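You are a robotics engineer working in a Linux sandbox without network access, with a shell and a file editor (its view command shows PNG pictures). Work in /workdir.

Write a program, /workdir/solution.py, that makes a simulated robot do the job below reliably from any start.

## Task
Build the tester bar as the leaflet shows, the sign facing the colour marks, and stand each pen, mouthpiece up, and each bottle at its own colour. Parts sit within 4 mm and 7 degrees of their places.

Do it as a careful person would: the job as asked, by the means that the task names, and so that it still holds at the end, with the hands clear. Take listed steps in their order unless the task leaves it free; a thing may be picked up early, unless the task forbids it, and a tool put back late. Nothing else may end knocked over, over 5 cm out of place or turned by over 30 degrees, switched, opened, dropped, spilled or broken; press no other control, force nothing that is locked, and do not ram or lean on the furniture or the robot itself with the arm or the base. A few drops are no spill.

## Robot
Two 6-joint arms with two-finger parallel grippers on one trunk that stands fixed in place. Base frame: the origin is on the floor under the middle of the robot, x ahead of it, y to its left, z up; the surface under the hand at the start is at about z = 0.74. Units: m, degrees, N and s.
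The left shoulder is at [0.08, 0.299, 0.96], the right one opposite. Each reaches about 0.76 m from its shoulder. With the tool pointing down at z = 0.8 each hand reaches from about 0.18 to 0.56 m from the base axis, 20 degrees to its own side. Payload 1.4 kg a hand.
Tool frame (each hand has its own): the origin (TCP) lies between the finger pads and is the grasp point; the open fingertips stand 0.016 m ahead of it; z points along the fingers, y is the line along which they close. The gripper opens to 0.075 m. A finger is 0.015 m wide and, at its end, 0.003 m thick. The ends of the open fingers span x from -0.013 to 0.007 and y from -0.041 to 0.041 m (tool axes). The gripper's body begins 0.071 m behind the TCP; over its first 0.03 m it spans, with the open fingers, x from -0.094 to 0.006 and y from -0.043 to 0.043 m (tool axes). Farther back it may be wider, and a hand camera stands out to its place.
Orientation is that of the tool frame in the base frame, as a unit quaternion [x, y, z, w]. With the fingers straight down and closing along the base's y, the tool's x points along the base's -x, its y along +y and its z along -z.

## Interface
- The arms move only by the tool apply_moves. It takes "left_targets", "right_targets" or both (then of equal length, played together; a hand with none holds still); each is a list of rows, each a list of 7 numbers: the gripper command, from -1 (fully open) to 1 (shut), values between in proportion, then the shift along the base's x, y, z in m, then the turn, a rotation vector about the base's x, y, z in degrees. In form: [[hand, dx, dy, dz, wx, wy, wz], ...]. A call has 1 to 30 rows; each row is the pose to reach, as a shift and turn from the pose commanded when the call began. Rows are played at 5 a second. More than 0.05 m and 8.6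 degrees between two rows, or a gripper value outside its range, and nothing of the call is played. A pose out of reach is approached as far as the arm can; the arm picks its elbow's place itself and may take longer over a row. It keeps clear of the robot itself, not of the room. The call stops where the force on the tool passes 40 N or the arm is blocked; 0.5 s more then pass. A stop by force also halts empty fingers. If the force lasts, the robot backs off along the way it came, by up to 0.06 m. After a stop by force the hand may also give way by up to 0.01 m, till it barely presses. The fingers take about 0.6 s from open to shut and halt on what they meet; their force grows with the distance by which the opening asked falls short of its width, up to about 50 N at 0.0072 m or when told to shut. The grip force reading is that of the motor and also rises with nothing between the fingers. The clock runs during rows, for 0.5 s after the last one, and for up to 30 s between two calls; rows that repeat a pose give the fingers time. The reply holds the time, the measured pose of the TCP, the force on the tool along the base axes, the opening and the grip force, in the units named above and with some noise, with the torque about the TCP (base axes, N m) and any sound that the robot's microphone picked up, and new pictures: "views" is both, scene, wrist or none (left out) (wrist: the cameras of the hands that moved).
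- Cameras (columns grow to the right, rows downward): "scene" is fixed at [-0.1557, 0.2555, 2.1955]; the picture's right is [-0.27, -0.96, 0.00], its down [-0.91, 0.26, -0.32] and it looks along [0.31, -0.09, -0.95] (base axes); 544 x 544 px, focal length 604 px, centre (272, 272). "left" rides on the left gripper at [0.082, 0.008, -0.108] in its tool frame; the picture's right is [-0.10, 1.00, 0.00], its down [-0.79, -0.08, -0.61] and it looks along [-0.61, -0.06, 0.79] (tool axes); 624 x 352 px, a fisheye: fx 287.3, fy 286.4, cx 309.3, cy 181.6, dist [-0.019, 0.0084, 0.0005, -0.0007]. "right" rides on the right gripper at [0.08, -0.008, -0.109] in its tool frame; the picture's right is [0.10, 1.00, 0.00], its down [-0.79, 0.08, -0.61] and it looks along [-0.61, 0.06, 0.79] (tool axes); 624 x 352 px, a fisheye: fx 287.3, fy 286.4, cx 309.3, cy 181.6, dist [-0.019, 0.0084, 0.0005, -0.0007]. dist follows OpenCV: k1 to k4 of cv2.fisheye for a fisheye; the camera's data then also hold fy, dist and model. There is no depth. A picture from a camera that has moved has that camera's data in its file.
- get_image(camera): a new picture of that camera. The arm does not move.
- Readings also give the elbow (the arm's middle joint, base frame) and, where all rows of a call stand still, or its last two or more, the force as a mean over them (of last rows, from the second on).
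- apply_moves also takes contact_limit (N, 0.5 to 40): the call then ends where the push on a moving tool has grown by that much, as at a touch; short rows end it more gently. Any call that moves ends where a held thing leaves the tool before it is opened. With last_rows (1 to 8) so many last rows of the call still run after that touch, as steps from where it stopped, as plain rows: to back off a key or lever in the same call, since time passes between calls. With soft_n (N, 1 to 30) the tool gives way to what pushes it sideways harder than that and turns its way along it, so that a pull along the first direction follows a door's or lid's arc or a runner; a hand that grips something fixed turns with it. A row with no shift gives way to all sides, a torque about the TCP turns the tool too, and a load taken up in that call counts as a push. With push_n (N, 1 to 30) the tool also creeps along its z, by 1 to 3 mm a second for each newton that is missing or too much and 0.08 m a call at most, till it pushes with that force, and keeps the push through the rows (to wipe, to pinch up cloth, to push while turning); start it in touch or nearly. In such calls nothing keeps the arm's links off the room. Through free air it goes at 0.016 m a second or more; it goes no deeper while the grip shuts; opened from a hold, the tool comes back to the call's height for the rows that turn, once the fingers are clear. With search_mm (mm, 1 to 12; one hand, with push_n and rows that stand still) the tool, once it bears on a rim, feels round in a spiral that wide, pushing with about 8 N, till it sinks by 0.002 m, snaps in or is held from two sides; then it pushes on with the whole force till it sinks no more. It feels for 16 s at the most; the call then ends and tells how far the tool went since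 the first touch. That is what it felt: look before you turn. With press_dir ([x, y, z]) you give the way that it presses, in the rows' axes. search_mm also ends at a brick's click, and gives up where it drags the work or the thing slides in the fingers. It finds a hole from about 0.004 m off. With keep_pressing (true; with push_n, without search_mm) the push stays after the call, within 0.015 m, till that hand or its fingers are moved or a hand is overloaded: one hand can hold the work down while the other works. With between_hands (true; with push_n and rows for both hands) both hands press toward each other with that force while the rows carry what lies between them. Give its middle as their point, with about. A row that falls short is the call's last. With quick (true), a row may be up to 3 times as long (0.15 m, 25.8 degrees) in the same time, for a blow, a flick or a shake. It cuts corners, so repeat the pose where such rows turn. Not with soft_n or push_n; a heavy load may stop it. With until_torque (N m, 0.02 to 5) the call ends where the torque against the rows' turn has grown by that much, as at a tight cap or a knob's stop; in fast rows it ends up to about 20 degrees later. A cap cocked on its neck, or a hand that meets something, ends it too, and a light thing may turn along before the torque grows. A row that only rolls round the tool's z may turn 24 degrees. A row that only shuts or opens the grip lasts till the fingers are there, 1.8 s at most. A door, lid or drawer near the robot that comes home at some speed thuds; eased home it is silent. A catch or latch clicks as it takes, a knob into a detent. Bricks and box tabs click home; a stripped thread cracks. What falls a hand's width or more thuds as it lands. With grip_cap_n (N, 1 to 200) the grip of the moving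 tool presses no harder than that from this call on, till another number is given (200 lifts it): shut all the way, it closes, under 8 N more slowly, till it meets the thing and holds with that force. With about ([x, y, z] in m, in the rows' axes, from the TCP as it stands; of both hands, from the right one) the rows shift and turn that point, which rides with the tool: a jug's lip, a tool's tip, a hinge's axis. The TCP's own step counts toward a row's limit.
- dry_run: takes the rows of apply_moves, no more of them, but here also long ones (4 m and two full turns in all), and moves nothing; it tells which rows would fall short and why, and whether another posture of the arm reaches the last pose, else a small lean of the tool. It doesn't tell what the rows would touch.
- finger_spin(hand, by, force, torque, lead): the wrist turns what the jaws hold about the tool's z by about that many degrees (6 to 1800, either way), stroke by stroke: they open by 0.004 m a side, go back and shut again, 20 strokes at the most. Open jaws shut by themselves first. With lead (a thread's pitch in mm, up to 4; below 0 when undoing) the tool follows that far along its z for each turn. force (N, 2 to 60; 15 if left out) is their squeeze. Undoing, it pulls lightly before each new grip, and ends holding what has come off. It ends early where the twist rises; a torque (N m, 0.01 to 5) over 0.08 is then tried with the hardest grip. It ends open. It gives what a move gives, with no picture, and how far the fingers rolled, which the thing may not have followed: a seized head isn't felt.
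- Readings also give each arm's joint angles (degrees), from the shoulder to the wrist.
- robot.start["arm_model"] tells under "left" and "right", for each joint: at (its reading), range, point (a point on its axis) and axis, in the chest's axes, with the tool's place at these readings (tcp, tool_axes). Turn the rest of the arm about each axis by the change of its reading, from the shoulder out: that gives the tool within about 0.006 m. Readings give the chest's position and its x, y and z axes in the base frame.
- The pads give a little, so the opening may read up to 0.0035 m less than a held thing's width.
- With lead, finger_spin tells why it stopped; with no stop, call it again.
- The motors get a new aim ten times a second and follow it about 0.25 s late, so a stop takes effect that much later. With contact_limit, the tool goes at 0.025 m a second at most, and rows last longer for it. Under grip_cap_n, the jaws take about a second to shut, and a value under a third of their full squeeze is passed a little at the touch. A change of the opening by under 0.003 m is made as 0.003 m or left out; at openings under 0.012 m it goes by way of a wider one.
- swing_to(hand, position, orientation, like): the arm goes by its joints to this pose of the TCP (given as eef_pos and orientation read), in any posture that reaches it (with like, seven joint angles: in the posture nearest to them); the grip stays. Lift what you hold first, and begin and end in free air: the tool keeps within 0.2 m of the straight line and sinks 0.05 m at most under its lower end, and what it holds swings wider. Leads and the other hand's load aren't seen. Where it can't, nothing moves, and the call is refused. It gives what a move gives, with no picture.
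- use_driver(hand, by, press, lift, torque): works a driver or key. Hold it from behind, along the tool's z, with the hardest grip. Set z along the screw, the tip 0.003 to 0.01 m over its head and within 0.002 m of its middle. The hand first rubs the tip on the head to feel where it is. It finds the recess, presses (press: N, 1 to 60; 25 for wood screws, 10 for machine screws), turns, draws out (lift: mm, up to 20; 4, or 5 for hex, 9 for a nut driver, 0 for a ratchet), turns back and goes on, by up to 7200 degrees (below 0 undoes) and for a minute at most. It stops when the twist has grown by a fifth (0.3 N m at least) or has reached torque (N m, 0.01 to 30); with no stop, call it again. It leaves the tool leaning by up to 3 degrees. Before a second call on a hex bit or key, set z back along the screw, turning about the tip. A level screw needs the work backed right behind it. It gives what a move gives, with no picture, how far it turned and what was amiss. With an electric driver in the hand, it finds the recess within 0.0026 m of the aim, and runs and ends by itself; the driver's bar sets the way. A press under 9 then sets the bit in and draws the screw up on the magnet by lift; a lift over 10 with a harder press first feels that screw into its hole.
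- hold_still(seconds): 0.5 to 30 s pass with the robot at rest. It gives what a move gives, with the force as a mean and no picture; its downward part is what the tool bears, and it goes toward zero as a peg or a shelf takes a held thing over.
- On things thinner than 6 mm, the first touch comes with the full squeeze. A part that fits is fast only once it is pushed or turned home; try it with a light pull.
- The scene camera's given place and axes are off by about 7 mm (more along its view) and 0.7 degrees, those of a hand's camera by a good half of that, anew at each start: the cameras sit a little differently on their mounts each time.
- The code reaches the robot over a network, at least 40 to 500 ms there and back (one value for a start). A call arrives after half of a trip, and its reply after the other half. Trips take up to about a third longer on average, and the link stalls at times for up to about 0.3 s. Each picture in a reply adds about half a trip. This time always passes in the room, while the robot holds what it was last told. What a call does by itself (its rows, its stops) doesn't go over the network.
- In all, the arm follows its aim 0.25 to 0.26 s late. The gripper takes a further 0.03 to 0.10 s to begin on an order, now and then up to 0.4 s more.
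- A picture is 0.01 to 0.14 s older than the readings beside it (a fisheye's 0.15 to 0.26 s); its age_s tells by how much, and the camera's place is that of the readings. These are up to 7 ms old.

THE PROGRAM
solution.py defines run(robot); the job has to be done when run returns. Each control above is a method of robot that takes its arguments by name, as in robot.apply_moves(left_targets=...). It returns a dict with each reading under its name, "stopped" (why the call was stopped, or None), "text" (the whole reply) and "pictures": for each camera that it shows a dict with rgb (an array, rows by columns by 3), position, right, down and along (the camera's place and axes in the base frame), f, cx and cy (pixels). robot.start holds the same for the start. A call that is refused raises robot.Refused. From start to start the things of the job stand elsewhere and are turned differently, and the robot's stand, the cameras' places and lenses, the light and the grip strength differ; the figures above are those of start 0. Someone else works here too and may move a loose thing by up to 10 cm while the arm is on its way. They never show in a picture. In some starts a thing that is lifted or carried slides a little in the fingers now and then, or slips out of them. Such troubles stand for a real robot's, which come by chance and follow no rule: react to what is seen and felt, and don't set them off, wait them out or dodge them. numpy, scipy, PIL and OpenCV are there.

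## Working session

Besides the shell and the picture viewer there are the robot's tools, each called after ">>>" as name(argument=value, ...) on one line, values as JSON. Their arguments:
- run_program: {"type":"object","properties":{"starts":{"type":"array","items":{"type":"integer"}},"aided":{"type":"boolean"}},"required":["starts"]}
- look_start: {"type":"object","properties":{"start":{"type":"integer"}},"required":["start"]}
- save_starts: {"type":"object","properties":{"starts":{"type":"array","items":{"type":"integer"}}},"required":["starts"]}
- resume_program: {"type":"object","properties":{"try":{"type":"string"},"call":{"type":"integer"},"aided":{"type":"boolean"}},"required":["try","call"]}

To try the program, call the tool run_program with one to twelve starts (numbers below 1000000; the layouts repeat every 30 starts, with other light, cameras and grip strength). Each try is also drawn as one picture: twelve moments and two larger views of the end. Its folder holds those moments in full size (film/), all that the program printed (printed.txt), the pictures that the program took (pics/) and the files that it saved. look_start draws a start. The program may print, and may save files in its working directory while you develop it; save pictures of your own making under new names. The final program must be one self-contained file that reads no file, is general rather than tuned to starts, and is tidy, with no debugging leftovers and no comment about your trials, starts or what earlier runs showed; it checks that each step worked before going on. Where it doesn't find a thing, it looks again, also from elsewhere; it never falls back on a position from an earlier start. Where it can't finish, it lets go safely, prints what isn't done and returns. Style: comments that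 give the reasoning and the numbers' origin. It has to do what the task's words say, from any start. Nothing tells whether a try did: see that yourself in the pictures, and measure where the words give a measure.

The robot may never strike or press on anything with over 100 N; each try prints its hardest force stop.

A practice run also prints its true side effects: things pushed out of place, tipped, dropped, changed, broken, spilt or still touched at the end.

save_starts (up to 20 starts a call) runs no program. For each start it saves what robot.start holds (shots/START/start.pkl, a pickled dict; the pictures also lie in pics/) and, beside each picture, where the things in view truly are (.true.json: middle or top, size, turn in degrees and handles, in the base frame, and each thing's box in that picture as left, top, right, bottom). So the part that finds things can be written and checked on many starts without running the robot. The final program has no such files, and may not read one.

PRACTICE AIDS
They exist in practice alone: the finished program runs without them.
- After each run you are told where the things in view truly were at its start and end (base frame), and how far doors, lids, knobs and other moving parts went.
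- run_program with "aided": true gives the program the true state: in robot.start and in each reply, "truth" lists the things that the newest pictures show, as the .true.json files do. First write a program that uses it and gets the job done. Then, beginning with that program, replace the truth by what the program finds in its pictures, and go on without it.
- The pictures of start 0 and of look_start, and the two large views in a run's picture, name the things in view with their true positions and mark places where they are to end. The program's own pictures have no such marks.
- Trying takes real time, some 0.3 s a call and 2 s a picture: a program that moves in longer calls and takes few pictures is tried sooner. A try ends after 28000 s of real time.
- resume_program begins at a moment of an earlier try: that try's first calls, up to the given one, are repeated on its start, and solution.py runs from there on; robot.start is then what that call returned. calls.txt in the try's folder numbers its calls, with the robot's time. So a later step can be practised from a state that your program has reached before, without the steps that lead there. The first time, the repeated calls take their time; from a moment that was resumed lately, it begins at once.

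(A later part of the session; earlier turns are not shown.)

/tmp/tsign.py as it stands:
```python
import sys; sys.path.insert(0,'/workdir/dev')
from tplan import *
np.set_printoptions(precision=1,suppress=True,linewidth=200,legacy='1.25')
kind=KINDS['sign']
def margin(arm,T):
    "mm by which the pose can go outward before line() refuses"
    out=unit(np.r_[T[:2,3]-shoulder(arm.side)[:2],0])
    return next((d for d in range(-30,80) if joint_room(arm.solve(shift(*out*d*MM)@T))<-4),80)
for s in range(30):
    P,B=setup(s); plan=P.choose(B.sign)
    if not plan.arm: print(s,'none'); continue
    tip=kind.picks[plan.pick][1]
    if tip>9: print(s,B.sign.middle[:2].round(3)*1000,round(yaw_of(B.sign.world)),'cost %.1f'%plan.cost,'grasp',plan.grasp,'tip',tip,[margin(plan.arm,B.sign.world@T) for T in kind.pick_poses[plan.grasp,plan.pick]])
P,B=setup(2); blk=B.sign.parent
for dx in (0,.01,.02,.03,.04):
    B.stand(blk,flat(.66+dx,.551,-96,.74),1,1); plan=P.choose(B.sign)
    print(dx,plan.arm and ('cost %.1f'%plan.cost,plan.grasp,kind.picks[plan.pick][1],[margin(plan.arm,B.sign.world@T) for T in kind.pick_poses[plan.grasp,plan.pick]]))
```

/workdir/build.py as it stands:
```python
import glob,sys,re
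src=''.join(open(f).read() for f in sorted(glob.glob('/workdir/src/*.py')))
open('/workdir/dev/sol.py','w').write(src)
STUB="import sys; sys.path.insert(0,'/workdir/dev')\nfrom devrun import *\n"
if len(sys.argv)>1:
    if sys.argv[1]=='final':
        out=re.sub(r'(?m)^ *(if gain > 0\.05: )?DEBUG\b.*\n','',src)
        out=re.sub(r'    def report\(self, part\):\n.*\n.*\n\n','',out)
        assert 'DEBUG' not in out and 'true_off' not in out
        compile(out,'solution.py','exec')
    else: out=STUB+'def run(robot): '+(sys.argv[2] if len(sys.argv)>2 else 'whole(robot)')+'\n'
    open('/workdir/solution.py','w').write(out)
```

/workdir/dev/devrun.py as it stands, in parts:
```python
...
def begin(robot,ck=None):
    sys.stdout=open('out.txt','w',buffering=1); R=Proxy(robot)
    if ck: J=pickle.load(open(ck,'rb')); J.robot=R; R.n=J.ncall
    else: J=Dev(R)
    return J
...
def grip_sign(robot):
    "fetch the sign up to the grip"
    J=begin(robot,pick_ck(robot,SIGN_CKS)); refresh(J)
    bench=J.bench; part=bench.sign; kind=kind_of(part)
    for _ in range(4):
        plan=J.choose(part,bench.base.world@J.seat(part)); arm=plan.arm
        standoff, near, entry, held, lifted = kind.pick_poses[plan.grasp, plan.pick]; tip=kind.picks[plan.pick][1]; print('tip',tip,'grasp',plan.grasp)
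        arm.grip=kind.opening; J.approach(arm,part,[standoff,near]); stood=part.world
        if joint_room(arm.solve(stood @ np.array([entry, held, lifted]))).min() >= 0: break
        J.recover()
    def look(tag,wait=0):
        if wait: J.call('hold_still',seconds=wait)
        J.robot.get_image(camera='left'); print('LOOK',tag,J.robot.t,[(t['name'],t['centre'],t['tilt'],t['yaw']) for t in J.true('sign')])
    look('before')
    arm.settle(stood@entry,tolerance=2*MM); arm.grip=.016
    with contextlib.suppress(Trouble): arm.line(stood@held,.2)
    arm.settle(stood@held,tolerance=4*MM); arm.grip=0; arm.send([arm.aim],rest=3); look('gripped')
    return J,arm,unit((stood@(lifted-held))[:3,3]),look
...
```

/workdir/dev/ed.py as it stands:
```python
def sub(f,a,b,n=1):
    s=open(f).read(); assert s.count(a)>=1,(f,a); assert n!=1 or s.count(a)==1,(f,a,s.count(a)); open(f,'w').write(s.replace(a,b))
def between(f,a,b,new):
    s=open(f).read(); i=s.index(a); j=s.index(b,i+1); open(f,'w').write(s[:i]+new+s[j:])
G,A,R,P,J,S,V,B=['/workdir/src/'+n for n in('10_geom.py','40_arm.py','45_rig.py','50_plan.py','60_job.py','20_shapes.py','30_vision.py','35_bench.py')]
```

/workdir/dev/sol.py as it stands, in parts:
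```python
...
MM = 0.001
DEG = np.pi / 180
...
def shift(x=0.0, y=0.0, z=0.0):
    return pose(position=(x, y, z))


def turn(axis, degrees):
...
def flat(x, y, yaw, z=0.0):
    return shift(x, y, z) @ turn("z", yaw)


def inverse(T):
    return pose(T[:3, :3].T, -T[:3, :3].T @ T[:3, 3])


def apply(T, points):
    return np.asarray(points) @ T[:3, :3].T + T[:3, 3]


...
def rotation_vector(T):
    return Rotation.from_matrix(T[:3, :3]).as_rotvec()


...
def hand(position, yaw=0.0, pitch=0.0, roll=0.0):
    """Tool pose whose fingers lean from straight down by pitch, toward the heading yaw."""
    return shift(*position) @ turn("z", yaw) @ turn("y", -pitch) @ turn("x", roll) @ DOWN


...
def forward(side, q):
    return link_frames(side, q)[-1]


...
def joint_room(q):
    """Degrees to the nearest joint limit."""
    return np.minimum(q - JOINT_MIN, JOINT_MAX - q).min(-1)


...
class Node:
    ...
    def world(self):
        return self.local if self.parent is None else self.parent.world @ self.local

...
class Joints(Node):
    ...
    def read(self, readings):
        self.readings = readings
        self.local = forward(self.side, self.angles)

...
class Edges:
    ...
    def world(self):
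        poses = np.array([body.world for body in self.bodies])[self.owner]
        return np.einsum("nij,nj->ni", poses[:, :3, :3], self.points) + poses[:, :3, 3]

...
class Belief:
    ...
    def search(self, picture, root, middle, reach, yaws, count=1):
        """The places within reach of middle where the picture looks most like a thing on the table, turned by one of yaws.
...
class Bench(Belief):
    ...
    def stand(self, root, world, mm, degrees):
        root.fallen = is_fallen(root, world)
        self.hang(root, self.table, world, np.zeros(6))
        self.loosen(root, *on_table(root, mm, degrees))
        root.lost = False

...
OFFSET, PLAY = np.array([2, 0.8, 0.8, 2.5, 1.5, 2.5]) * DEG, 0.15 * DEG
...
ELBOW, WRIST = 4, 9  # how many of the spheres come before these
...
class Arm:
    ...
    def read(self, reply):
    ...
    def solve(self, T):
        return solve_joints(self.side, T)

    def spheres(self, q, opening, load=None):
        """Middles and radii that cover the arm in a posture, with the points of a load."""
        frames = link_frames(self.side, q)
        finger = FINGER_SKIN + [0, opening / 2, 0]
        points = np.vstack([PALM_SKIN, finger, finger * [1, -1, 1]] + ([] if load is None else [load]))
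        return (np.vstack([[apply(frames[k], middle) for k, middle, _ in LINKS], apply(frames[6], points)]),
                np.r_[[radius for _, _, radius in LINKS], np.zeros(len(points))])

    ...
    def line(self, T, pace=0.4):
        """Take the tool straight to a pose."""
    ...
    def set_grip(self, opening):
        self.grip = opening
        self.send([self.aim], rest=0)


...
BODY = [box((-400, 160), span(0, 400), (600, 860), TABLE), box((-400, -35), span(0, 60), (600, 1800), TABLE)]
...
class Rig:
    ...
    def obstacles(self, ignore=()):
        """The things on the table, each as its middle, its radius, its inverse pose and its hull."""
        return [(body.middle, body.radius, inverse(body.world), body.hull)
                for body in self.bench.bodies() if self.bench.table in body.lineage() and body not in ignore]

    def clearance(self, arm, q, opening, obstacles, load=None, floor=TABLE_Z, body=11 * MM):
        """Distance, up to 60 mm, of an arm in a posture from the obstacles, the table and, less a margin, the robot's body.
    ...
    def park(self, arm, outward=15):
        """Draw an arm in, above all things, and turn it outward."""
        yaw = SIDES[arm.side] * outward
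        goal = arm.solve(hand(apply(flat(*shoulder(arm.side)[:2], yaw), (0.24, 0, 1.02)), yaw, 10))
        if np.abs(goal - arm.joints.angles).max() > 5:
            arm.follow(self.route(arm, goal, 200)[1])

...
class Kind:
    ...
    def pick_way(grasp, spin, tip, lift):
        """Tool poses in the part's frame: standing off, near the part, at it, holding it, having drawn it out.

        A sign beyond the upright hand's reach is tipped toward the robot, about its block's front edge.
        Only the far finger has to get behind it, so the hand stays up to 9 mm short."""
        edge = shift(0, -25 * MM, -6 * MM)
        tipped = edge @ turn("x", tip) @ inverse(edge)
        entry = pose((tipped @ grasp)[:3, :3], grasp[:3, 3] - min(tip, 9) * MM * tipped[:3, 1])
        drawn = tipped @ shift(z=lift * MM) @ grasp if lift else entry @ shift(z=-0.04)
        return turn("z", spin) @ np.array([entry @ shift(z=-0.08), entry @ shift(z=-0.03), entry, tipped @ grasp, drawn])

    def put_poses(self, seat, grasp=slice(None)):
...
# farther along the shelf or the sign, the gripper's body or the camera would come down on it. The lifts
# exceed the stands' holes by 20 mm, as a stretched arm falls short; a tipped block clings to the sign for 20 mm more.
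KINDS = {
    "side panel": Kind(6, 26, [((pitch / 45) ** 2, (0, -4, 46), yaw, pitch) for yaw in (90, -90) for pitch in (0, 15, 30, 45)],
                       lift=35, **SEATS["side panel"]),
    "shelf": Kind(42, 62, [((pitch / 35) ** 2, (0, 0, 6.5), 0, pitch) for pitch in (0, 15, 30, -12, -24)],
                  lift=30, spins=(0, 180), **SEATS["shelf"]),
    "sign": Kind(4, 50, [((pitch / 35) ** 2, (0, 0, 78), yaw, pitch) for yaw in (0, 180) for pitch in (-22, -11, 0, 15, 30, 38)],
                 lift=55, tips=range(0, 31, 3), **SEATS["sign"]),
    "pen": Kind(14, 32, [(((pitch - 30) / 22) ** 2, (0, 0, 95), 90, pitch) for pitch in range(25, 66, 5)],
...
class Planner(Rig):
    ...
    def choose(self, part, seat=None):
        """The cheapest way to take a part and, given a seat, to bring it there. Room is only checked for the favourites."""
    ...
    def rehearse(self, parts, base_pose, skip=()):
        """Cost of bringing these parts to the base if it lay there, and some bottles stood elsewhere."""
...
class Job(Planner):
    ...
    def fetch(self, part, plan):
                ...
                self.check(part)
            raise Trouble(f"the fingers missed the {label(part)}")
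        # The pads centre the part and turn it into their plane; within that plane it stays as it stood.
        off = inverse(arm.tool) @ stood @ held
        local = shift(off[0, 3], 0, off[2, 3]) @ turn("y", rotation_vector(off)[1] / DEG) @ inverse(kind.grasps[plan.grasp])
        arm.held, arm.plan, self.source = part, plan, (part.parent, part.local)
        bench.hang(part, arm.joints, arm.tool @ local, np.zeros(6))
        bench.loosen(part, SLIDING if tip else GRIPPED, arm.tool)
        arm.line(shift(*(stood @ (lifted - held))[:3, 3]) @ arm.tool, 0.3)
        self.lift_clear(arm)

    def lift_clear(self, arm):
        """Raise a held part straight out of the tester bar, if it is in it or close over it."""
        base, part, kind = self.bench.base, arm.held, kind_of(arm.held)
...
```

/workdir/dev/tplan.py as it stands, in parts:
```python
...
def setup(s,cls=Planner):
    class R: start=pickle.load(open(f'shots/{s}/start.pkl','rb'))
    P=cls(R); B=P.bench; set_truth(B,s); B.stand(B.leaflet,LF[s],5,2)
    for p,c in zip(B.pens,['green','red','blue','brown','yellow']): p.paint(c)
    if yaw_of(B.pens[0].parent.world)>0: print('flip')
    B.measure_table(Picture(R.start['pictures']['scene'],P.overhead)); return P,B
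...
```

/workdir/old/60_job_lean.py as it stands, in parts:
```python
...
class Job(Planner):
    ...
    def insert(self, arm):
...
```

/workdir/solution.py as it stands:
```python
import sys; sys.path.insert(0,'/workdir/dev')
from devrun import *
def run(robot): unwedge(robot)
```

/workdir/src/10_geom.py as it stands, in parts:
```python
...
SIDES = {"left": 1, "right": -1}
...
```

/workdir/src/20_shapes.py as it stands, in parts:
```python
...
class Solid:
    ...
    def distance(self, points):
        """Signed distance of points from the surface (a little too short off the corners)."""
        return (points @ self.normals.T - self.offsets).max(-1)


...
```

```bash
cd /workdir && python3 - <<'E'
import sys; sys.path.insert(0,'dev')
from ed import *
sub(P,'''        """Tool poses in the part's frame: standing off, near the part, at it, holding it, having drawn it out.

        A sign beyond the upright hand's reach is tipped toward the robot, about its block's front edge.
        Only the far finger has to get behind it, so the hand stays up to 9 mm short."""
''','''        """Tool poses in the part's frame: standing off, near the part, at it, holding it, having drawn it out and righted it.

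        A sign beyond the upright hand's reach is tipped toward the robot, about its block's front edge.
        Only the far finger has to get behind it, so the hand stays up to 9 mm short. Each degree of tip
        gains 4.6 mm of reach, which the hand has to give back as it rights the sign."""
''')
sub(P,'''        drawn = tipped @ shift(z=lift * MM) @ grasp if lift else entry @ shift(z=-0.04)
        return turn("z", spin) @ np.array([entry @ shift(z=-0.08), entry @ shift(z=-0.03), entry, tipped @ grasp, drawn])
''','''        drawn = shift(z=lift * MM) @ tipped @ grasp if lift else entry @ shift(z=-0.04)
        righted = shift(0, -4.6 * MM * tip, lift * MM) @ grasp if tip else drawn
        return turn("z", spin) @ np.array([entry @ shift(z=-0.08), entry @ shift(z=-0.03), entry, tipped @ grasp, drawn, righted])
''')
sub(P,'''# exceed the stands' holes by 20 mm, as a stretched arm falls short; a tipped block clings to the sign for 20 mm more.''',
 '''# exceed the stands' holes by 20 mm or more, as a stretched arm falls short by nearly that much.''')
sub(P,'lift=55, tips','lift=42, tips')
sub(J,'standoff, near, entry, held, lifted = kind','standoff, near, entry, held, lifted, righted = kind')
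sub(J,'''@ arm.tool, 0.3)
        self.lift_clear(arm)
''','''@ arm.tool, 0.3)
        if tip:  # a tipped block may stay wedged on the sign by one end; it drops off, from low down, as the sign comes upright
            arm.line(stood @ righted, 0.3)
        self.lift_clear(arm)
''')
E
sed -i 's/standoff, near, entry, held, lifted = kind/standoff, near, entry, held, lifted, righted = kind/' dev/devrun.py
python3 build.py; OMP_NUM_THREADS=1 python3 /tmp/tsign.py; cat dev/tplan.py
cat > /tmp/t71.py <<'E'
import sys; sys.path.insert(0,'/workdir/dev')
from tplan import *
np.set_printoptions(precision=3,suppress=True,linewidth=200,legacy='1.25')
rng=np.random.default_rng(0)
for k in range(14):
    P,B=setup(11); B.stand(B.base,flat(.422,.16,-39,B.base.world[2,3]),1,1)
    for a in P.arms: a.joints.errors=np.r_[rng.normal(0,OFFSET)*(k>0),np.zeros(6)]; a.joints.read(a.joints.readings)
    d=rng.normal(0,.012,2)*(k>0); B.table.local=shift(*d)@B.table.local
    parts=[*B.panels,B.shelf,B.sign,*B.pens,*B.bottles]
    print(d,np.round([P.choose(p).cost for p in parts],1),round(P.rehearse(parts,B.base.world),1))
E
OMP_NUM_THREADS=1 python3 /tmp/t71.py
```

```text
1 [603. 213.] -93 cost 2.4 grasp 7 tip 12 [33, 37, 37, 46, 36, 25]
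2 [660. 551.] -96 cost 5.4 grasp 11 tip 21 [40, 24, 12, 33, 25, 10]
12 [640. 234.] -91 cost 3.5 grasp 7 tip 18 [33, 31, 27, 45, 36, 19]
13 [613. 519.] -89 cost 2.8 grasp 0 tip 12 [26, 25, 22, 31, 23, 16]
21 [640. 539.] -94 cost 4.1 grasp 0 tip 15 [24, 18, 12, 25, 17, 9]
27 [654. 466.] -74 cost 5.0 grasp 2 tip 27 [49, 37, 28, 60, 52, 19]
0 ('cost 5.4', 11, 21, [40, 24, 12, 33, 25, 10])
0.01 ('cost 5.6', 11, 24, [44, 26, 13, 38, 30, 13])
0.02 ('cost 6.1', 11, 27, [48, 27, 13, 42, 35, 16])
0.03 ('cost 6.6', 11, 30, [52, 28, 13, 46, 40, 19])
0.04 None
import sys; sys.path.insert(0,'/workdir/dev')
from draw import *
import pickle,time
LF={**pickle.load(open('dev/leaflets0.pkl','rb')),**pickle.load(open('dev/leaflets15.pkl','rb'))}
LF[6]=flat(.66,.1,-93,.74); LF[10]=flat(.62,.2,-90,.74); LF[16]=flat(.611,.358,-99,.74)
def setup(s,cls=Planner):
    class R: start=pickle.load(open(f'shots/{s}/start.pkl','rb'))
    P=cls(R); B=P.bench; set_truth(B,s); B.stand(B.leaflet,LF[s],5,2)
    for p,c in zip(B.pens,['green','red','blue','brown','yellow']): p.paint(c)
    if yaw_of(B.pens[0].parent.world)>0: print('flip')
    B.measure_table(Picture(R.start['pictures']['scene'],P.overhead)); return P,B
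def plot(P,way,s):
    B=P.bench; im=np.full((330,480,3),255,'u1'); px=lambda p:np.c_[(.75-p[:,1])*400,(.9-p[:,0])*400].astype(int)
    g=np.stack(np.meshgrid(.75-np.arange(480)/400,.9-np.arange(330)/400)[::-1],-1); im[B.over_table(g)>0]=(215,235,215)
    for r in B.roots: cv2.polylines(im,[px(P.outline(r))],True,(0,0,0))
    c=np.array([[-.13,-.06,0],[.13,-.06,0],[.13,.06,0],[-.13,.06,0]])
    for W in way[1::2]: cv2.polylines(im,[px(apply(W,c))],True,(200,170,170))
    cv2.polylines(im,[px(apply(way[-1],c))],True,(0,0,255),2); cv2.putText(im,str(s),(3,20),0,.7,(0,0,255),2); return im
if __name__=='__main__':
  ims=[]
  for s in map(int,sys.argv[1:]):
    P,B=setup(s); t=time.time(); parts=[*B.panels,B.shelf,B.sign,*B.pens,*B.bottles]
    try:
        way,block=P.plan_slide(parts); im=plot(P,way,s); g=way[-1]; n=[]; w=way; t=time.time()-t
        for b in block: b.lost=True
        while len(w)>1:
            B.stand(B.base,w[0],1,1); arm,op,grip,ww=P.plan_stroke(w); n.append(arm.side[0]+str(len(ww)-1)); w=w[len(ww)-1:]
        print(s,'%.0fs'%t,g[:2,3].round(2),round(yaw_of(g)),'steps',len(way),'block',len(block),n,'cost %.1f'%P.rehearse(parts,g,block),flush=True)
    except Trouble as e: print(s,e,flush=True); im=plot(P,[B.base.world],s)
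    ims.append(im)
  cv2.imwrite('v/p%s.png'%sys.argv[1],tile(ims,4))
[-0. -0.] [0.1 0.1 2.7 0.2 0.1 0.3 0.3 0.3 0.2 0.  0.  0.  0.6 0. ] 14.1
[-0.01 -0.01] [0.1 0.1 inf 0.2 0.1 0.3 0.3 0.4 0.2 0.  0.  0.  9.  0. ] inf
[-0.02  0.02] [0.1 0.1 inf 0.1 0.1 0.3 0.3 0.3 0.2 0.  0.1 0.  4.  0. ] inf
[-0.02  0.  ] [0.1 0.1 inf 0.2 0.1 0.3 0.3 0.3 0.2 0.  0.  0.  0.2 0. ] inf
[ 0.01 -0.03] [0.1 0.1 3.8 0.2 0.1 0.3 0.3 0.4 0.2 0.  0.  0.  0.1 0. ] inf
[-0.   -0.01] [0.1 0.1 inf 0.2 0.1 0.3 0.3 0.4 0.2 0.  0.  0.  0.7 0. ] inf
[ 0.   -0.01] [0.1 0.1 0.1 0.2 0.1 0.3 0.3 0.4 0.2 0.  0.  0.  1.2 0. ] 11.6
[-0.01  0.  ] [0.1 0.1 2.5 0.2 0.1 0.3 0.3 0.3 0.2 0.  0.  0.  3.3 0. ] 15.6
[-0.   -0.01] [0.1 0.1 inf 0.2 0.1 0.3 0.3 0.4 0.2 0.  0.  0.  0.7 0. ] inf
[-0.03  0.01] [0.1 0.1 inf 0.1 0.1 0.3 0.3 0.3 0.2 0.  0.1 0.  9.  0. ] inf
[-0.01 -0.01] [0.1 0.1 inf 0.2 0.1 0.3 0.3 0.4 0.2 0.  0.  0.  0.7 0. ] inf
[ 0.   -0.02] [0.1 0.1 inf 0.2 0.1 0.3 0.3 0.4 0.2 0.  0.  0.  0.3 0. ] inf
[-0.   -0.01] [0.1 0.1 1.3 0.2 0.1 0.3 0.3 0.4 0.2 0.  0.  0.  0.  0. ] 11.5
[-0.    0.02] [0.1 0.1 2.9 0.2 0.1 0.3 0.3 0.3 0.2 0.  0.  0.  0.1 0. ] 14.3
```

```bash
cd /workdir && cat > /tmp/t71b.py <<'E'
import sys; sys.path.insert(0,'/workdir/dev')
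from tplan import *
np.set_printoptions(precision=0,suppress=True,linewidth=200,legacy='1.25')
kind=KINDS['shelf']
for d in [(0,0),(-.015,0)]:
    P,B=setup(11); B.stand(B.base,flat(.422,.16,-39,B.base.world[2,3]),1,1); B.table.local=shift(*d)@B.table.local
    ob=P.obstacles([B.shelf,B.shelf.parent]); print(d)
    for arm in P.arms:
      for g in range(len(kind.grasps)):
        for k in range(2):
            Q=arm.solve(B.shelf.world@kind.pick_poses[g,k])[:5]
            def parts(q):
                p,r=arm.spheres(q,kind.opening)
                return [(cdist(p[:ELBOW],p[WRIST:])-r[:ELBOW,None]-r[WRIST:]).min()+.015,(BODY[0].distance(p[ELBOW:])-r[ELBOW:]).min()-.011,P.clearance(arm,q,kind.opening,ob,floor=TABLE_Z-.01)]
            c=np.array([parts(q) for q in Q])/MM
            if joint_room(Q).min()>-15: print(arm.side,g,k,'room',joint_room(Q),'q',Q[3],'self',c[:,0],'plate',c[:,1],'all',c[:,2].min().round())
E
OMP_NUM_THREADS=1 python3 /tmp/t71b.py; grep -n "def palm_shape" -A22 src/20_shapes.py;  grep -n "def shelf_shape" -A22 src/20_shapes.py; grep -n "def rest_shape" -A8 src/20_shapes.py
```

```text
(0, 0)
left 0 0 room [25.83 19.6  17.21 17.21 19.6 ] q [  2.61   7.17 157.79  15.04  90.   -84.39] self [66.6  74.54 71.49 71.49 74.54] plate [11.5   3.55  3.55  3.55  3.55] all 4.0
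left 0 1 room [28.36 22.44 20.2  20.2  22.44] q [-25.22   9.45 154.8   15.75  90.    67.78] self [66.45 84.88 84.59 84.59 84.88] plate [8.85 1.08 1.08 1.08 1.08] all 1.0
left 1 0 room [11.97 16.13 18.57 18.57 18.69] q [-12.     6.19 156.43  19.77  75.19 -99.31] self [61.85 78.71 74.38 74.38 78.44] plate [6.96 2.27 2.68 2.68 2.68] all 2.0
left 1 1 room [26.02 19.66 17.17 17.17 19.79] q [-11.65   5.02 157.83  14.84 104.83  81.05] self [66.52 74.74 71.41 71.41 75.55] plate [11.18  1.66  0.32  0.32  1.26] all 0.0
left 2 0 room [-8.68 -2.05  2.42  2.42  2.42] q [ -25.52   12.73  151.11   28.62   62.49 -115.58] self [58.87 71.81 83.09 83.09 70.56] plate [1.12 1.11 1.9  1.9  1.9 ] all 1.0
left 2 1 room [ 6.88 15.59 18.22 18.22 20.54] q [  2.95   8.1  156.78  18.54 119.82  96.86] self [63.   79.4  73.63 73.63 76.58] plate [8.42 3.61 1.64 1.64 3.44] all 2.0
left 3 0 room [27.25 21.3  19.05 19.05 20.83] q [ 13.27  13.1  155.95  14.36 101.51 -73.39] self [66.25 82.9  80.35 80.35 80.91] plate [9.42 4.61 4.28 4.28 4.28] all 4.0
left 3 1 room [33.33 27.38 25.02 25.02 26.59] q [-34.05  16.88 149.98  19.4   79.74  58.38] self [ 74.72  91.1  103.81 103.81  89.14] plate [3.83 0.95 1.05 1.05 1.05] all 1.0
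left 4 0 room [31.59 25.63 23.26 23.26 24.11] q [ 21.98  22.13 151.74  16.77 111.64 -62.98] self [73.26 89.88 97.71 97.71 87.69] plate [8.54 5.64 5.   5.   5.  ] all 5.0
left 4 1 room [39.39 34.19 31.48 31.48 32.18] q [-40.82  26.33 143.52  25.42  71.26  49.65] self [ 90.33  99.34 107.52 107.52  97.93] plate [1.19 0.97 1.23 1.23 1.23] all 1.0
right 0 1 room [-12.24 -12.24 -12.24 -12.24 -12.24] q [ 75.99  86.56  13.76  79.68  90.   -17.01] self [104.   116.17 123.65 123.65 116.17] plate [-28.36 -40.15 -40.81 -40.81 -40.15] all -41.0
right 1 1 room [-12.24 -12.24 -12.24 -12.24 -12.24] q [ 74.85  85.91  13.76  66.04  85.38 -17.57] self [144.62 158.36 166.44 166.44 158.17] plate [-14.13 -23.71 -27.15 -27.15 -24.99] all -27.0
right 2 1 room [-12.24 -12.24 -12.24 -12.24 -12.24] q [ 73.56  86.77  13.76  50.9   80.42 -16.99] self [190.33 197.07 198.78 198.78 196.97] plate [  3.58  -5.47 -10.42 -10.42  -9.41] all -10.0
right 3 1 room [-12.24 -12.24 -12.24 -12.24 -12.24] q [ 76.76  87.91  13.76  89.87  93.33 -15.91] self [75.61 85.82 92.32 92.32 85.74] plate [-39.55 -51.36 -49.9  -49.9  -50.18] all -51.0
(-0.015, 0)
left 0 0 room [23.07 16.44 13.85 13.85 16.44] q [  2.85   4.42 161.15  14.43  90.   -84.15] self [53.73 59.88 56.5  56.5  59.88] plate [  1.14 -11.45 -11.45 -11.45 -11.45] all -11.0
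left 0 1 room [25.77 19.53 17.13 17.13 19.53] q [-27.33   7.11 157.87  15.02  90.    65.67] self [52.12 72.82 71.13 71.13 72.82] plate [ -0.5  -13.21 -13.21 -13.21 -13.21] all -13.0
left 1 0 room [10.28 14.77 15.38 15.38 17.55] q [ -13.1     3.48  159.62   19.59   75.24 -100.45] self [48.34 65.84 59.92 59.92 64.38] plate [ -1.29 -12.73 -12.32 -12.32 -12.32] all -13.0
left 1 1 room [23.27 16.52 13.83 13.83 16.67] q [-12.73   2.07 161.17  14.17 104.78  79.94] self [52.27 60.23 56.6  56.6  61.16] plate [  0.48 -11.96 -13.28 -13.28 -12.1 ] all -13.0
left 2 0 room [-11.38  -4.57   0.09   0.09   0.09] q [ -27.64   10.87  153.93   28.73   62.97 -117.91] self [45.05 58.21 70.82 70.82 56.79] plate [ -9.02 -13.89 -13.1  -13.1  -13.1 ] all -14.0
left 2 1 room [ 5.36 14.77 14.88 14.88 17.38] q [  3.23   5.46 160.12  18.01 119.81  97.18] self [49.88 65.19 58.74 58.74 62.  ] plate [ -2.33 -10.16 -12.59 -12.59 -10.32] all -13.0
left 3 0 room [24.46 18.17 15.76 15.76 17.68] q [ 14.45  10.96 159.24  13.45 101.44 -72.18] self [51.88 68.71 65.97 65.97 66.59] plate [ -1.77 -10.39 -10.72 -10.72 -10.72] all -11.0
left 3 1 room [30.92 24.74 22.26 22.26 23.91] q [-36.58  15.23 152.74  18.74  80.03  55.83] self [62.94 79.6  91.86 91.86 77.47] plate [ -5.66 -13.12 -13.26 -13.26 -13.26] all -13.0
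left 4 0 room [28.88 22.68 20.19 20.19 21.09] q [ 23.79  20.78 154.81  15.76 111.29 -61.07] self [59.9  78.13 84.54 84.54 75.87] plate [ -4.72  -9.36 -10.   -10.   -10.  ] all -10.0
left 4 1 room [38.27 31.82 29.02 29.02 29.74] q [-43.51  25.27 145.98  24.88  71.99  46.92] self [79.94 85.37 94.3  94.3  84.88] plate [ -6.29 -13.08 -13.11 -13.11 -13.11] all -13.0
right 0 1 room [-12.24 -12.24 -12.24 -12.24 -12.24] q [ 77.18  86.54  13.76  79.69  90.   -15.82] self [102.67 114.97 122.53 122.53 114.97] plate [-35.3  -46.96 -51.68 -51.68 -46.96] all -52.0
right 1 1 room [-12.24 -12.24 -12.24 -12.24 -12.24] q [ 76.12  85.89  13.76  65.97  85.69 -16.34] self [143.46 157.38 165.56 165.56 157.21] plate [-20.47 -33.53 -38.03 -38.03 -35.16] all -38.0
right 2 1 room [-12.24 -12.24 -12.24 -12.24 -12.24] q [ 74.91  86.76  13.76  50.72  81.07 -15.8 ] self [189.41 197.17 198.88 198.88 197.06] plate [ -5.71 -17.29 -22.87 -22.87 -20.99] all -23.0
right 3 1 room [-12.24 -12.24 -12.24 -12.24 -12.24] q [ 77.9   87.9   13.76  89.94  93.1  -14.78] self [74.18 84.48 91.03 91.03 84.37] plate [-45.67 -60.23 -60.09 -60.09 -59.12] all -60.0
164:def palm_shape():
165-    """The gripper's body and the two motors behind it, in the tool's frame."""
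166-    return [box((-94, 8), span(0, 46), (-100, -66), DARK, edges=False), drum(30, (-195, -100), DARK, -44, edges=False)]
167-
168-
169-def link_shapes():
170-    """The upper arm and the forearm, in the frames of their joints."""
171-    return [box(span(0, 45), span(0, 45), (-50, 310), DARK, edges=False),
172-            box((-45, 285), span(0, 40), (20, 100), WHITE, edges=False)]
173-
174-
175-def skin(solids, spacing):
176-    """Points on the surfaces of solids, some mm apart, for telling clearances."""
177-    points = []
178-    for solid in solids:
179-        for a, b, c in () if solid.print_only else solid.corners[ConvexHull(solid.corners).simplices]:
180-            n = int(max(np.linalg.norm([b - a, c - a, c - b], axis=1)) / (0.7 * spacing * MM)) + 1
181-            points += [a + (b - a) * i / n + (c - a) * j / n for i in range(n + 1) for j in range(n + 1 - i)]
182-    points = np.vstack([solid.corners for solid in solids] + [points])
183-    return points[np.unique(np.round(points / (spacing * MM)), axis=0, return_index=True)[1]]
184-
96:def shelf_shape():
97-    """Origin in the middle of the underside."""
98-    gap = (95, 90, 75)
99-    return ([box(span(0, 124), span(0, 21), (0, 6), WHITE)]
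100-            + [drum(7.5, printed(6), gap, k * PITCH, print_only=True) for k in range(-2, 3)]
101-            + [box(span(x, 3.4), span(0, 8.4), printed(6), gap, print_only=True) for x in (-SLOT_X, SLOT_X)])
102-
103-
104-def sign_shape():
105-    """Origin in the middle of the lower edge; the print faces -y."""
106-    face = (200, 197, 190)
107-    solids = [box(span(0, 124), span(0, 2), (NOTCH, SIGN_HEIGHT), face)]
108-    solids += [box(x, span(0, 2), (0, NOTCH + 1), face) for x in ((-124, -115.5), (-108.5, 108.5), (115.5, 124))]
109-    return solids + [box(span((k - 2) * PITCH, 17), (-2.03, -0.5), (29.5, 53.5), colour, print_only=True)
110-                     for k, colour in enumerate(COLOURS.values())]
111-
112-
113-def pen_shape():
114-    """Origin in the middle of the foot."""
115-    bands = [(0, 3, SILVER), (3, 58.5, UNREAD), (58.5, 73.8, SILVER), (73.8, 106, UNREAD), (106, 112, SILVER)]
116-    return ([drum(PEN_RADIUS - 0.3, (low, high), colour, flavour=colour is UNREAD) for low, high, colour in bands]
117-            + [drum(4.2, (112, PEN_LENGTH - 0.7), (35, 35, 35))])
118-
132:def rest_shape():
133-    return [box(span(x, 6), span(0, 30), (0, 14), BLOCK) for x in (-60, 60)] + [box(span(0, 80), span(0, 8), (0, 4), BLOCK)]
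134-
135-
136-def leaflet_shape():
137-    """An A3 board that leans back by 31 degrees. Origin on the table, under its lower edge."""
138-    def patch(x, up, slope, colour, depth=(-0.1, 1)):
139-        corners = [(a, b, c + slope * (a - x[0])) for a in x for b in depth for c in up]
140-        return Solid(apply(shift(z=4) @ turn("x", -31), corners), colour, print_only=depth[0] < 0, edges=False)
```

```bash
cd /workdir && cat runs/023_*/solution.py | head -50; head -c 1500 runs/023_*/out.txt runs/023_*/printed.txt; grep -n "def finger_shape" -A12 src/20_shapes.py
```

```text
import sys; sys.path.insert(0,'/workdir/dev')
from e3 import *
def run(robot): mast(robot)
==> runs/023_start8/out.txt <==
l [ 99.   4. 118.  76. 104.  45.] 25 -89 8 [0.016 0.024 1.14 ] True -18
l [ 91.   3. 116.  73.  77. -15.] 21 -75 15 [-0.016  0.015  1.025] True 13
l [81. 19. 93. 77. 78. 60.] 16 -91 14 [-0.013  0.011  1.081] True -10
l [ 93.  21.  95.  80.  95. -30.] 22 -67 643 [-0.009 -0.023  0.964] True -1
l [ 89.   3. 101.  79.  72. -52.] 20 -78 637 [-0.019  0.012  1.056] True 2
l [99. 27. 80. 75. 95. -0.] 25 -96 7 [ 0.009 -0.024  1.201] True -19
l [ 89.  21. 104.  77.  78. -18.] 20 -73 643 [-0.013 -0.015  0.944] True 3
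l [ 99.  26.  81.  77.  95. -30.] 25 -96 7 [ 0.009 -0.022  1.201] True -21
l [ 91.  31.  84.  74. 107.  43.] 21 -90 14 [-0.012  0.013  1.007] True -14
l [ 97.  20.  94.  72. 107. -60.] 24 -81 7 [0.024 0.004 1.189] True -21
l [ 95.  18.  99.  76.  99. -44.] 23 -81 16 [-0.022 -0.009  0.998] True -8
l [ 95.  13. 108.  74.  89.  34.] 23 -73 8 [ 0.032 -0.018  1.143] True -8
l [ 89.  19. 105.  72.  79. -18.] 20 -70 657 [-0.01  -0.017  0.951] True 1
l [ 89.  16. 108.  71.  75.  -2.] 20 -68 671 [-0.008 -0.018  0.955] True 3
l [ 97.  15. 102.  74. 108.  37.] 24 -86 8 [ 0.019 -0.032  1.155] True -9
l [ 99.  25. 105.  78. 105. -13.] 25 -93 7 [ 0.012 -0.005  1.128] True -32
l [ 97.  10. 116.  67. 102. -20.] 24 -82 8 [0.023 0.003 1.123] True -21
l [93. 12. 98. 75. 92. 19.] 22 -70 252 [-0.01   0.017  1.033] True 0
l [ 99.  37.  76.  73. 104. -11.] 25 -94 6 [ 0.011 -0.01   1.178] True -30
l [93. 25. 88. 68. 83. 34.] 22 -96 13 [-0.02   0.012  1.039] True -7
r [ 91.  17. 100.  68.  84.  37.
==> runs/023_start8/printed.txt <==
157:def finger_shape(sign):
158-    """Origin on the gripping face; the finger's back lies toward sign * y."""
159-    def section(z, low, high, thick):
160-        return [(x, sign * y, z) for x in (low, high) for y in (0, thick)]
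161-    return [Solid(section(*a) + section(*b), DARK, edges=b[0] >= -30) for a, b in zip(FINGER, FINGER[1:])]
162-
163-
164-def palm_shape():
165-    """The gripper's body and the two motors behind it, in the tool's frame."""
166-    return [box((-94, 8), span(0, 46), (-100, -66), DARK, edges=False), drum(30, (-195, -100), DARK, -44, edges=False)]
167-
168-
169-def link_shapes():
```

```bash
cd /workdir && cat dev/e3.py; grep -n "^FINGER" src/20_shapes.py; head -c 1200 runs/022_*/out.txt
```

```text
from devrun import *
def body(robot):
    J=begin(robot); rng=np.random.default_rng(1)
    for arm in J.arms: J.park(arm,88)
    for arm in J.arms:
      J.park(arm,0); n=0
      while n<45:
        y=rng.uniform(-.2,.5)*SIDES[arm.side]; z=rng.uniform(.755,.86); pitch=rng.choice([0,0,15,30,40]); yaw=rng.uniform(-110,110)
        xs=np.arange(.45,.1,-.002); Ts=np.array([hand((x,y,z),yaw,pitch) for x in xs]); Q=arm.solve(Ts)
        D=[]
        for q in Q:
            p,r=arm.spheres(q,.04); D.append([(b.distance(p[2:])-r[2:]).min() for b in BODY])
        D=np.array(D); i=np.argmax(D.min(1)<.022)
        if i==0 or i+26>len(xs) or joint_room(Q[i:i+26]).min()<4: continue
        n+=1; o=forward(arm.side,arm.aim)
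        path=[shift(.06,0,.2)@Ts[i],shift(.06)@Ts[i]]+list(Ts[i:i+26])
        rows=[[0,*(T[:3,3]-o[:3,3]),*rotation_vector(T@inverse(o))/DEG] for T in path]
        try: t=robot.dry_run(**{arm.side+'_targets':np.array(rows).tolist()})['text']
        except robot.Refused as e: t=str(e)
        import re
        m=re.search(r'[Rr]ows? (\d+)',t); k=int(m[1])-3+i if m else i+25
        p,r=arm.spheres(Q[k],.04); w=min(((b.distance(p[2:])-r[2:]).min(),(b.distance(p[2:])-r[2:]).argmin()+2) for b in BODY)[1]
        print(arm.side,'y%.2f z%.2f yaw%.0f p%d'%(y,z,yaw,pitch),'row',m and m[1],(D[k]/MM).round(),'sph',w,p[w].round(3),t[:200 if n<3 else 0].replace('\n',' '),'body' in t)
      J.park(arm,88)
def mast(robot):
    import re
    J=begin(robot); rng=np.random.default_rng(1); out=[]
    for arm in J.arms: J.park(arm,88)
    for arm in J.arms:
      J.park(arm,0); n=0
      while n<20:
        q=np.array([55,rng.uniform(0,55),rng.uniform(50,130),0,rng.uniform(70,110),rng.uniform(-60,60)]); q[3]=180+rng.uniform(0,40)-q[1]-q[2]
        if joint_room(q)<8 or not .9<forward(arm.side,q)[2,3]<1.05: continue
        n+=1; o=forward(arm.side,arm.aim); Q=[q+[2*k,0,0,0,0,0] for k in range(-2,26)]; Q[0][0]=0;Q[1][0]=30
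        rows=[[0,*(T[:3,3]-o[:3,3]),*rotation_vector(T@inverse(o))/DEG] for T in (forward(arm.side,q) for q in Q)]
        try: t=robot.dry_run(**{arm.side+'_targets':np.array(rows).tolist()})['text']
        except robot.Refused as e: t=str(e)
        m=re.search(r'[Rr]ows? (\d+)',t); k=int(m[1])-1 if m else 27
        p,r=arm.spheres(Q[k],.04); d=BODY[1].distance(p[2:])-r[2:]; w=d.argmin()+2
        print(arm.side[0],Q[k].round(),m and m[1],round(d.min()/MM),w,p[w].round(3),'body' in t,round(min(np.hypot(*p[2:,:2].T)-r[2:])/MM))
      J.park(arm,88)
153:FINGER = [(16, -6, 6.5, 2.7), (-1, -19, 7.5, 3.6), (-30, -40, 8, 13.5), (-42, -58, 9, 21), (-54, -90, 10, 25),
left y0.09 z0.81 yaw56 p0 row 20 [ 8. 62.] sph 632 [0.168 0.104 0.879] left hand would fall short: row 20, 21, 22, 23, 24, 25, 26, 27, 28 (row 20: the arm would meet the robot's body; short by 0.004 m and 0.0 degrees; no clear posture reaches the last pose from here) True
left y0.18 z0.79 yaw63 p0 row 12 [  3. 103.] sph 14 [0.181 0.103 0.903] left hand would fall short: row 12, 13, 14, 15, 16, 17, 18, 19, 20, 21, 22, 23, 24, 25, 26, 27, 28 (row 12: the arm would meet the robot's body; short by 0.003 m and 0.0 degrees; no clear posture reac True
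left y0.01 z0.80 yaw-21 p40 row 13 [ 2. 46.] sph 14 [0.18  0.061 0.836]  True
left y0.31 z0.81 yaw-49 p40 row 16 [ -5. 149.] sph 14 [0.173 0.41  0.846]  True
left y-0.09 z0.86 yaw-85 p15 row 1 [36. 23.] sph 3 [0.133 0.146 1.177]  False
left y0.24 z0.84 yaw25 p15 row None [11. 83.] sph 14 [0.15  0.191 0.924]  False
left y0.44 z0.76 yaw-9 p30 row None [-26. 201.] sph 14 [0.148 0.462 0.816]  False
left y0.22 z0.78 yaw2 p0 row None [-18. 104.] sph 14 [0.148 0.212 0.895]  False
left y0.16 z0.83 yaw-77 p40 row 14 [  3. 105.] sph 268 [0.163 0.203 0.889]  True
left y0.40 z0.85 yaw-6 p40 row None [-29. 126.] sph 14 [0.149 0.413 0.879]  False
left y-0
```

```bash
cd /workdir && cat >> dev/e3.py <<'E'
def shelf(robot):
    import re
    J=begin(robot); arm=J.arms[0]; kind=KINDS['shelf']
    J.park(J.arms[1],88); J.park(arm,0)
    for opening in (.075,.062,.052,.042,0):
      arm.set_grip(opening)
      for g,k in ((0,0),(0,1),(1,1),(3,0),(4,0),(4,1)):
        o=forward(arm.side,arm.aim); xs=np.arange(.246,.19,-.002)
        Ts=np.array([flat(x,.336,-87,.754)@kind.pick_poses[g,k,3] for x in xs]); path=[shift(.06,0,.2)@Ts[0]]+list(Ts)
        rows=[[1-2*opening/.075,*(T[:3,3]-o[:3,3]),*rotation_vector(T@inverse(o))/DEG] for T in path]
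        try: t=robot.dry_run(left_targets=np.array(rows).tolist())['text']
        except robot.Refused as e: t=str(e)
        m=re.search(r'[Rr]ows? (\d+)',t); i=int(m[1])-2 if m else len(xs)-1
        p,r=arm.spheres(arm.solve(Ts[i]),opening); d=BODY[0].distance(p[ELBOW:])-r[ELBOW:]
        print(opening,g,k,'first refused x %.3f'%xs[i],'model %.0f'%(d.min()/MM),apply(inverse(Ts[i]),p[d.argmin()+ELBOW]).round(3),'body' in t)
E
python3 build.py; cat > solution.py <<'E'
import sys; sys.path.insert(0,'/workdir/dev')
from e3 import *
def run(robot): shelf(robot)
E
```

```text
(no output)
```

>>> run_program(starts=[71], aided=true)

```text
start 71: the program ran to its end; ended at 16 s after 37 calls; force stops 0; side effects: none; picture: runs/043_start71/film.png
truly, at the start (base frame, m): tester bar base middle [0.463, 0.141, 0.751], turned 12.0 degrees; side panel middle [0.388, 0.438, 0.79], turned -76.0 degrees; side panel middle [0.402, 0.38, 0.79], turned -76.0 degrees; pen shelf middle [0.232, 0.336, 0.757], turned -87.0 degrees; sign middle [0.494, 0.399, 0.79], turned -82.0 degrees; brown tester pen middle [0.503, -0.192, 0.81], turned 88.0 degrees; tobacco tester bottle middle [0.45, -0.263, 0.771], turned -178.0 degrees; green tester pen middle [0.507, -0.057, 0.81], turned 88.0 degrees; menthol tester bottle middle [0.306, -0.074, 0.771], turned -177.0 degrees; yellow tester pen middle [0.501, -0.237, 0.81], turned 88.0 degrees; vanilla tester bottle middle [0.427, 0.005, 0.771], turned -78.0 degrees; red tester pen middle [0.505, -0.102, 0.81], turned 88.0 degrees; cherry tester bottle middle [0.221, -0.189, 0.771], turned 20.0 degrees; blue tester pen middle [0.504, -0.147, 0.81], turned 88.0 degrees; blueberry tester bottle middle [0.381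, -0.184, 0.771], turned 174.0 degrees; shelf rest middle [0.232, 0.336, 0.747], turned -87.0 degrees
truly, at the end (base frame, m): tester bar base middle [0.463, 0.141, 0.751], turned 12.0 degrees; side panel middle [0.388, 0.438, 0.79], turned -76.0 degrees; side panel middle [0.402, 0.38, 0.79], turned -76.0 degrees; pen shelf middle [0.232, 0.336, 0.757], turned -87.0 degrees; sign middle [0.494, 0.399, 0.79], turned -82.0 degrees; brown tester pen middle [0.503, -0.192, 0.81], turned 88.0 degrees; tobacco tester bottle middle [0.45, -0.263, 0.771], turned -178.0 degrees; green tester pen middle [0.507, -0.057, 0.81], turned 88.0 degrees; menthol tester bottle middle [0.306, -0.074, 0.771], turned -177.0 degrees; yellow tester pen middle [0.501, -0.237, 0.81], turned 88.0 degrees; vanilla tester bottle middle [0.427, 0.005, 0.771], turned -78.0 degrees; red tester pen middle [0.505, -0.102, 0.81], turned 88.0 degrees; cherry tester bottle middle [0.221, -0.189, 0.771], turned 20.0 degrees; blue tester pen middle [0.504, -0.147, 0.81], turned 88.0 degrees; blueberry tester bottle middle [0.381, -0.184, 0.771], turned 174.0 degrees; shelf rest middle [0.232, 0.336, 0.747], turned -87.0 degrees
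```

```bash
cd /workdir && cat $(ls -d runs/*_start71 | tail -1)/out.txt
```

```text
0.075 0 0 first refused x 0.222 model -2 [ 0.01  -0.063 -0.066] True
0.075 0 1 first refused x 0.228 model 2 [-0.067  0.062 -0.054] True
0.075 1 1 first refused x 0.226 model 0 [-0.081  0.062 -0.054] True
0.075 3 0 first refused x 0.222 model -1 [ 0.01  -0.063 -0.066] True
0.075 4 0 first refused x 0.222 model -0 [ 0.01  -0.063 -0.066] True
0.075 4 1 first refused x 0.228 model 2 [-0.049  0.062 -0.054] True
0.062 0 0 first refused x 0.216 model -1 [ 0.01  -0.057 -0.066] True
0.062 0 1 first refused x 0.222 model 3 [-0.067  0.056 -0.054] True
0.062 1 1 first refused x 0.220 model 1 [-0.081  0.056 -0.054] True
0.062 3 0 first refused x 0.216 model -1 [ 0.01  -0.057 -0.066] True
0.062 4 0 first refused x 0.216 model 0 [ 0.01  -0.057 -0.066] True
0.062 4 1 first refused x 0.220 model 1 [-0.049  0.056 -0.054] True
0.052 0 0 first refused x 0.212 model -0 [ 0.01  -0.052 -0.066] True
0.052 0 1 first refused x 0.216 model 2 [-0.067  0.051 -0.054] True
0.052 1 1 first refused x 0.214 model -0 [-0.081  0.051 -0.054] True
0.052 3 0 first refused x 0.212 model 0 [ 0.01  -0.052 -0.066] True
0.052 4 0 first refused x 0.210 model -1 [ 0.01  -0.052 -0.066] True
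0.052 4 1 first refused x 0.216 model 2 [-0.049  0.051 -0.054] True
0.042 0 0 first refused x 0.208 model 1 [ 0.01  -0.047 -0.066] True
0.042 0 1 first refused x 0.212 model 3 [-0.067  0.046 -0.054] True
0.042 1 1 first refused x 0.210 model 1 [-0.081  0.046 -0.054] True
0.042 3 0 first refused x 0.206 model -1 [ 0.01  -0.047 -0.066] True
0.042 4 0 first refused x 0.206 model -0 [ 0.01  -0.047 -0.066] True
0.042 4 1 first refused x 0.210 model 1 [-0.049  0.046 -0.054] True
0 0 0 first refused x 0.200 model -6 [ 0.008 -0.046 -0.078] True
0 0 1 first refused x 0.204 model -5 [-0.057  0.046 -0.078] True
0 1 1 first refused x 0.202 model -7 [-0.075  0.046 -0.072] True
0 3 0 first refused x 0.198 model -8 [ 0.008 -0.046 -0.066] True
0 4 0 first refused x 0.198 model -7 [ 0.008 -0.046 -0.066] True
0 4 1 first refused x 0.206 model -3 [-0.029  0.046 -0.088] True
```

```bash
cd /workdir && python3 - <<'E'
import sys; sys.path.insert(0,'dev')
from ed import *
s=open('dev/e3.py').read()
s+='''
def body2(robot):
    import re
    J=begin(robot); rng=np.random.default_rng(2)
    for arm in J.arms: J.park(arm,88)
    for arm in J.arms:
      J.park(arm,0); n=0; arm.set_grip(.04)
      while n<60:
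        y=rng.uniform(-.1,.5)*SIDES[arm.side]; z=rng.uniform(.755,.88); pitch=rng.choice([0,0,15,30,40,-20]); yaw=rng.uniform(-110,110)
        xs=np.arange(.45,.1,-.002); Ts=np.array([hand((x,y,z),yaw,pitch) for x in xs]); Q=arm.solve(Ts)
        def dist(q):
            p,r=arm.spheres(q,.04); return p,BODY[0].distance(p[ELBOW:])-r[ELBOW:]
        D=np.array([dist(q)[1].min() for q in Q]); i=np.argmax(D<.03)
        if i==0 or i+26>len(xs) or joint_room(Q[i:i+26]).min()<4 or D[i:i+26].min()>0: continue
        n+=1; o=forward(arm.side,arm.aim)
        path=[shift(.06,0,.2)@Ts[i],shift(.06)@Ts[i]]+list(Ts[i:i+26])
        rows=[[1-.08/.075,*(T[:3,3]-o[:3,3]),*rotation_vector(T@inverse(o))/DEG] for T in path]
        try: t=robot.dry_run(**{arm.side+'_targets':np.array(rows).tolist()})['text']
        except robot.Refused as e: t=str(e)
        m=re.search(r'[Rr]ows? (\\d+)',t); k=int(m[1])-3+i if m else i+25
        if m and (int(m[1])<3 or 'body' not in t): continue
        p,d=dist(Q[k]); w=d.argmin()+ELBOW
        print('%3.0f'%(D[k]/MM),'ref' if m else 'free',arm.side[0],'y%.2f z%.2f yaw%.0f p%d'%(y,z,yaw,pitch),'sph',min(w,15),p[w].round(3),(apply(inverse(Ts[k]),p[w])/MM).round())
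      J.park(arm,88)
'''
open('dev/e3.py','w').write(s)
E
sed -i 's/shelf(robot)/body2(robot)/' solution.py
```

```text
(no output)
```

>>> run_program(starts=[71], aided=true)

```text
start 71: the program ran to its end; ended at 57 s after 128 calls; force stops 0; side effects: none; picture: runs/044_start71/film.png
truly, at the start (base frame, m): tester bar base middle [0.463, 0.141, 0.751], turned 12.0 degrees; side panel middle [0.388, 0.438, 0.79], turned -76.0 degrees; side panel middle [0.402, 0.38, 0.79], turned -76.0 degrees; pen shelf middle [0.232, 0.336, 0.757], turned -87.0 degrees; sign middle [0.494, 0.399, 0.79], turned -82.0 degrees; brown tester pen middle [0.503, -0.192, 0.81], turned 88.0 degrees; tobacco tester bottle middle [0.45, -0.263, 0.771], turned -178.0 degrees; green tester pen middle [0.507, -0.057, 0.81], turned 88.0 degrees; menthol tester bottle middle [0.306, -0.074, 0.771], turned -177.0 degrees; yellow tester pen middle [0.501, -0.237, 0.81], turned 88.0 degrees; vanilla tester bottle middle [0.427, 0.005, 0.771], turned -78.0 degrees; red tester pen middle [0.505, -0.102, 0.81], turned 88.0 degrees; cherry tester bottle middle [0.221, -0.189, 0.771], turned 20.0 degrees; blue tester pen middle [0.504, -0.147, 0.81], turned 88.0 degrees; blueberry tester bottle middle [0.381, -0.184, 0.771], turned 174.0 degrees; shelf rest middle [0.232, 0.336, 0.747], turned -87.0 degrees
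truly, at the end (base frame, m): tester bar base middle [0.463, 0.141, 0.751], turned 12.0 degrees; side panel middle [0.388, 0.438, 0.79], turned -76.0 degrees; side panel middle [0.402, 0.38, 0.79], turned -76.0 degrees; pen shelf middle [0.232, 0.336, 0.757], turned -87.0 degrees; sign middle [0.494, 0.399, 0.79], turned -82.0 degrees; brown tester pen middle [0.503, -0.192, 0.81], turned 88.0 degrees; tobacco tester bottle middle [0.45, -0.263, 0.771], turned -178.0 degrees; green tester pen middle [0.507, -0.057, 0.81], turned 88.0 degrees; menthol tester bottle middle [0.306, -0.074, 0.771], turned -177.0 degrees; yellow tester pen middle [0.501, -0.237, 0.81], turned 88.0 degrees; vanilla tester bottle middle [0.427, 0.005, 0.771], turned -78.0 degrees; red tester pen middle [0.505, -0.102, 0.81], turned 88.0 degrees; cherry tester bottle middle [0.221, -0.189, 0.771], turned 20.0 degrees; blue tester pen middle [0.504, -0.147, 0.81], turned 88.0 degrees; blueberry tester bottle middle [0.381, -0.184, 0.771], turned 174.0 degrees; shelf rest middle [0.232, 0.336, 0.747], turned -87.0 degrees
```

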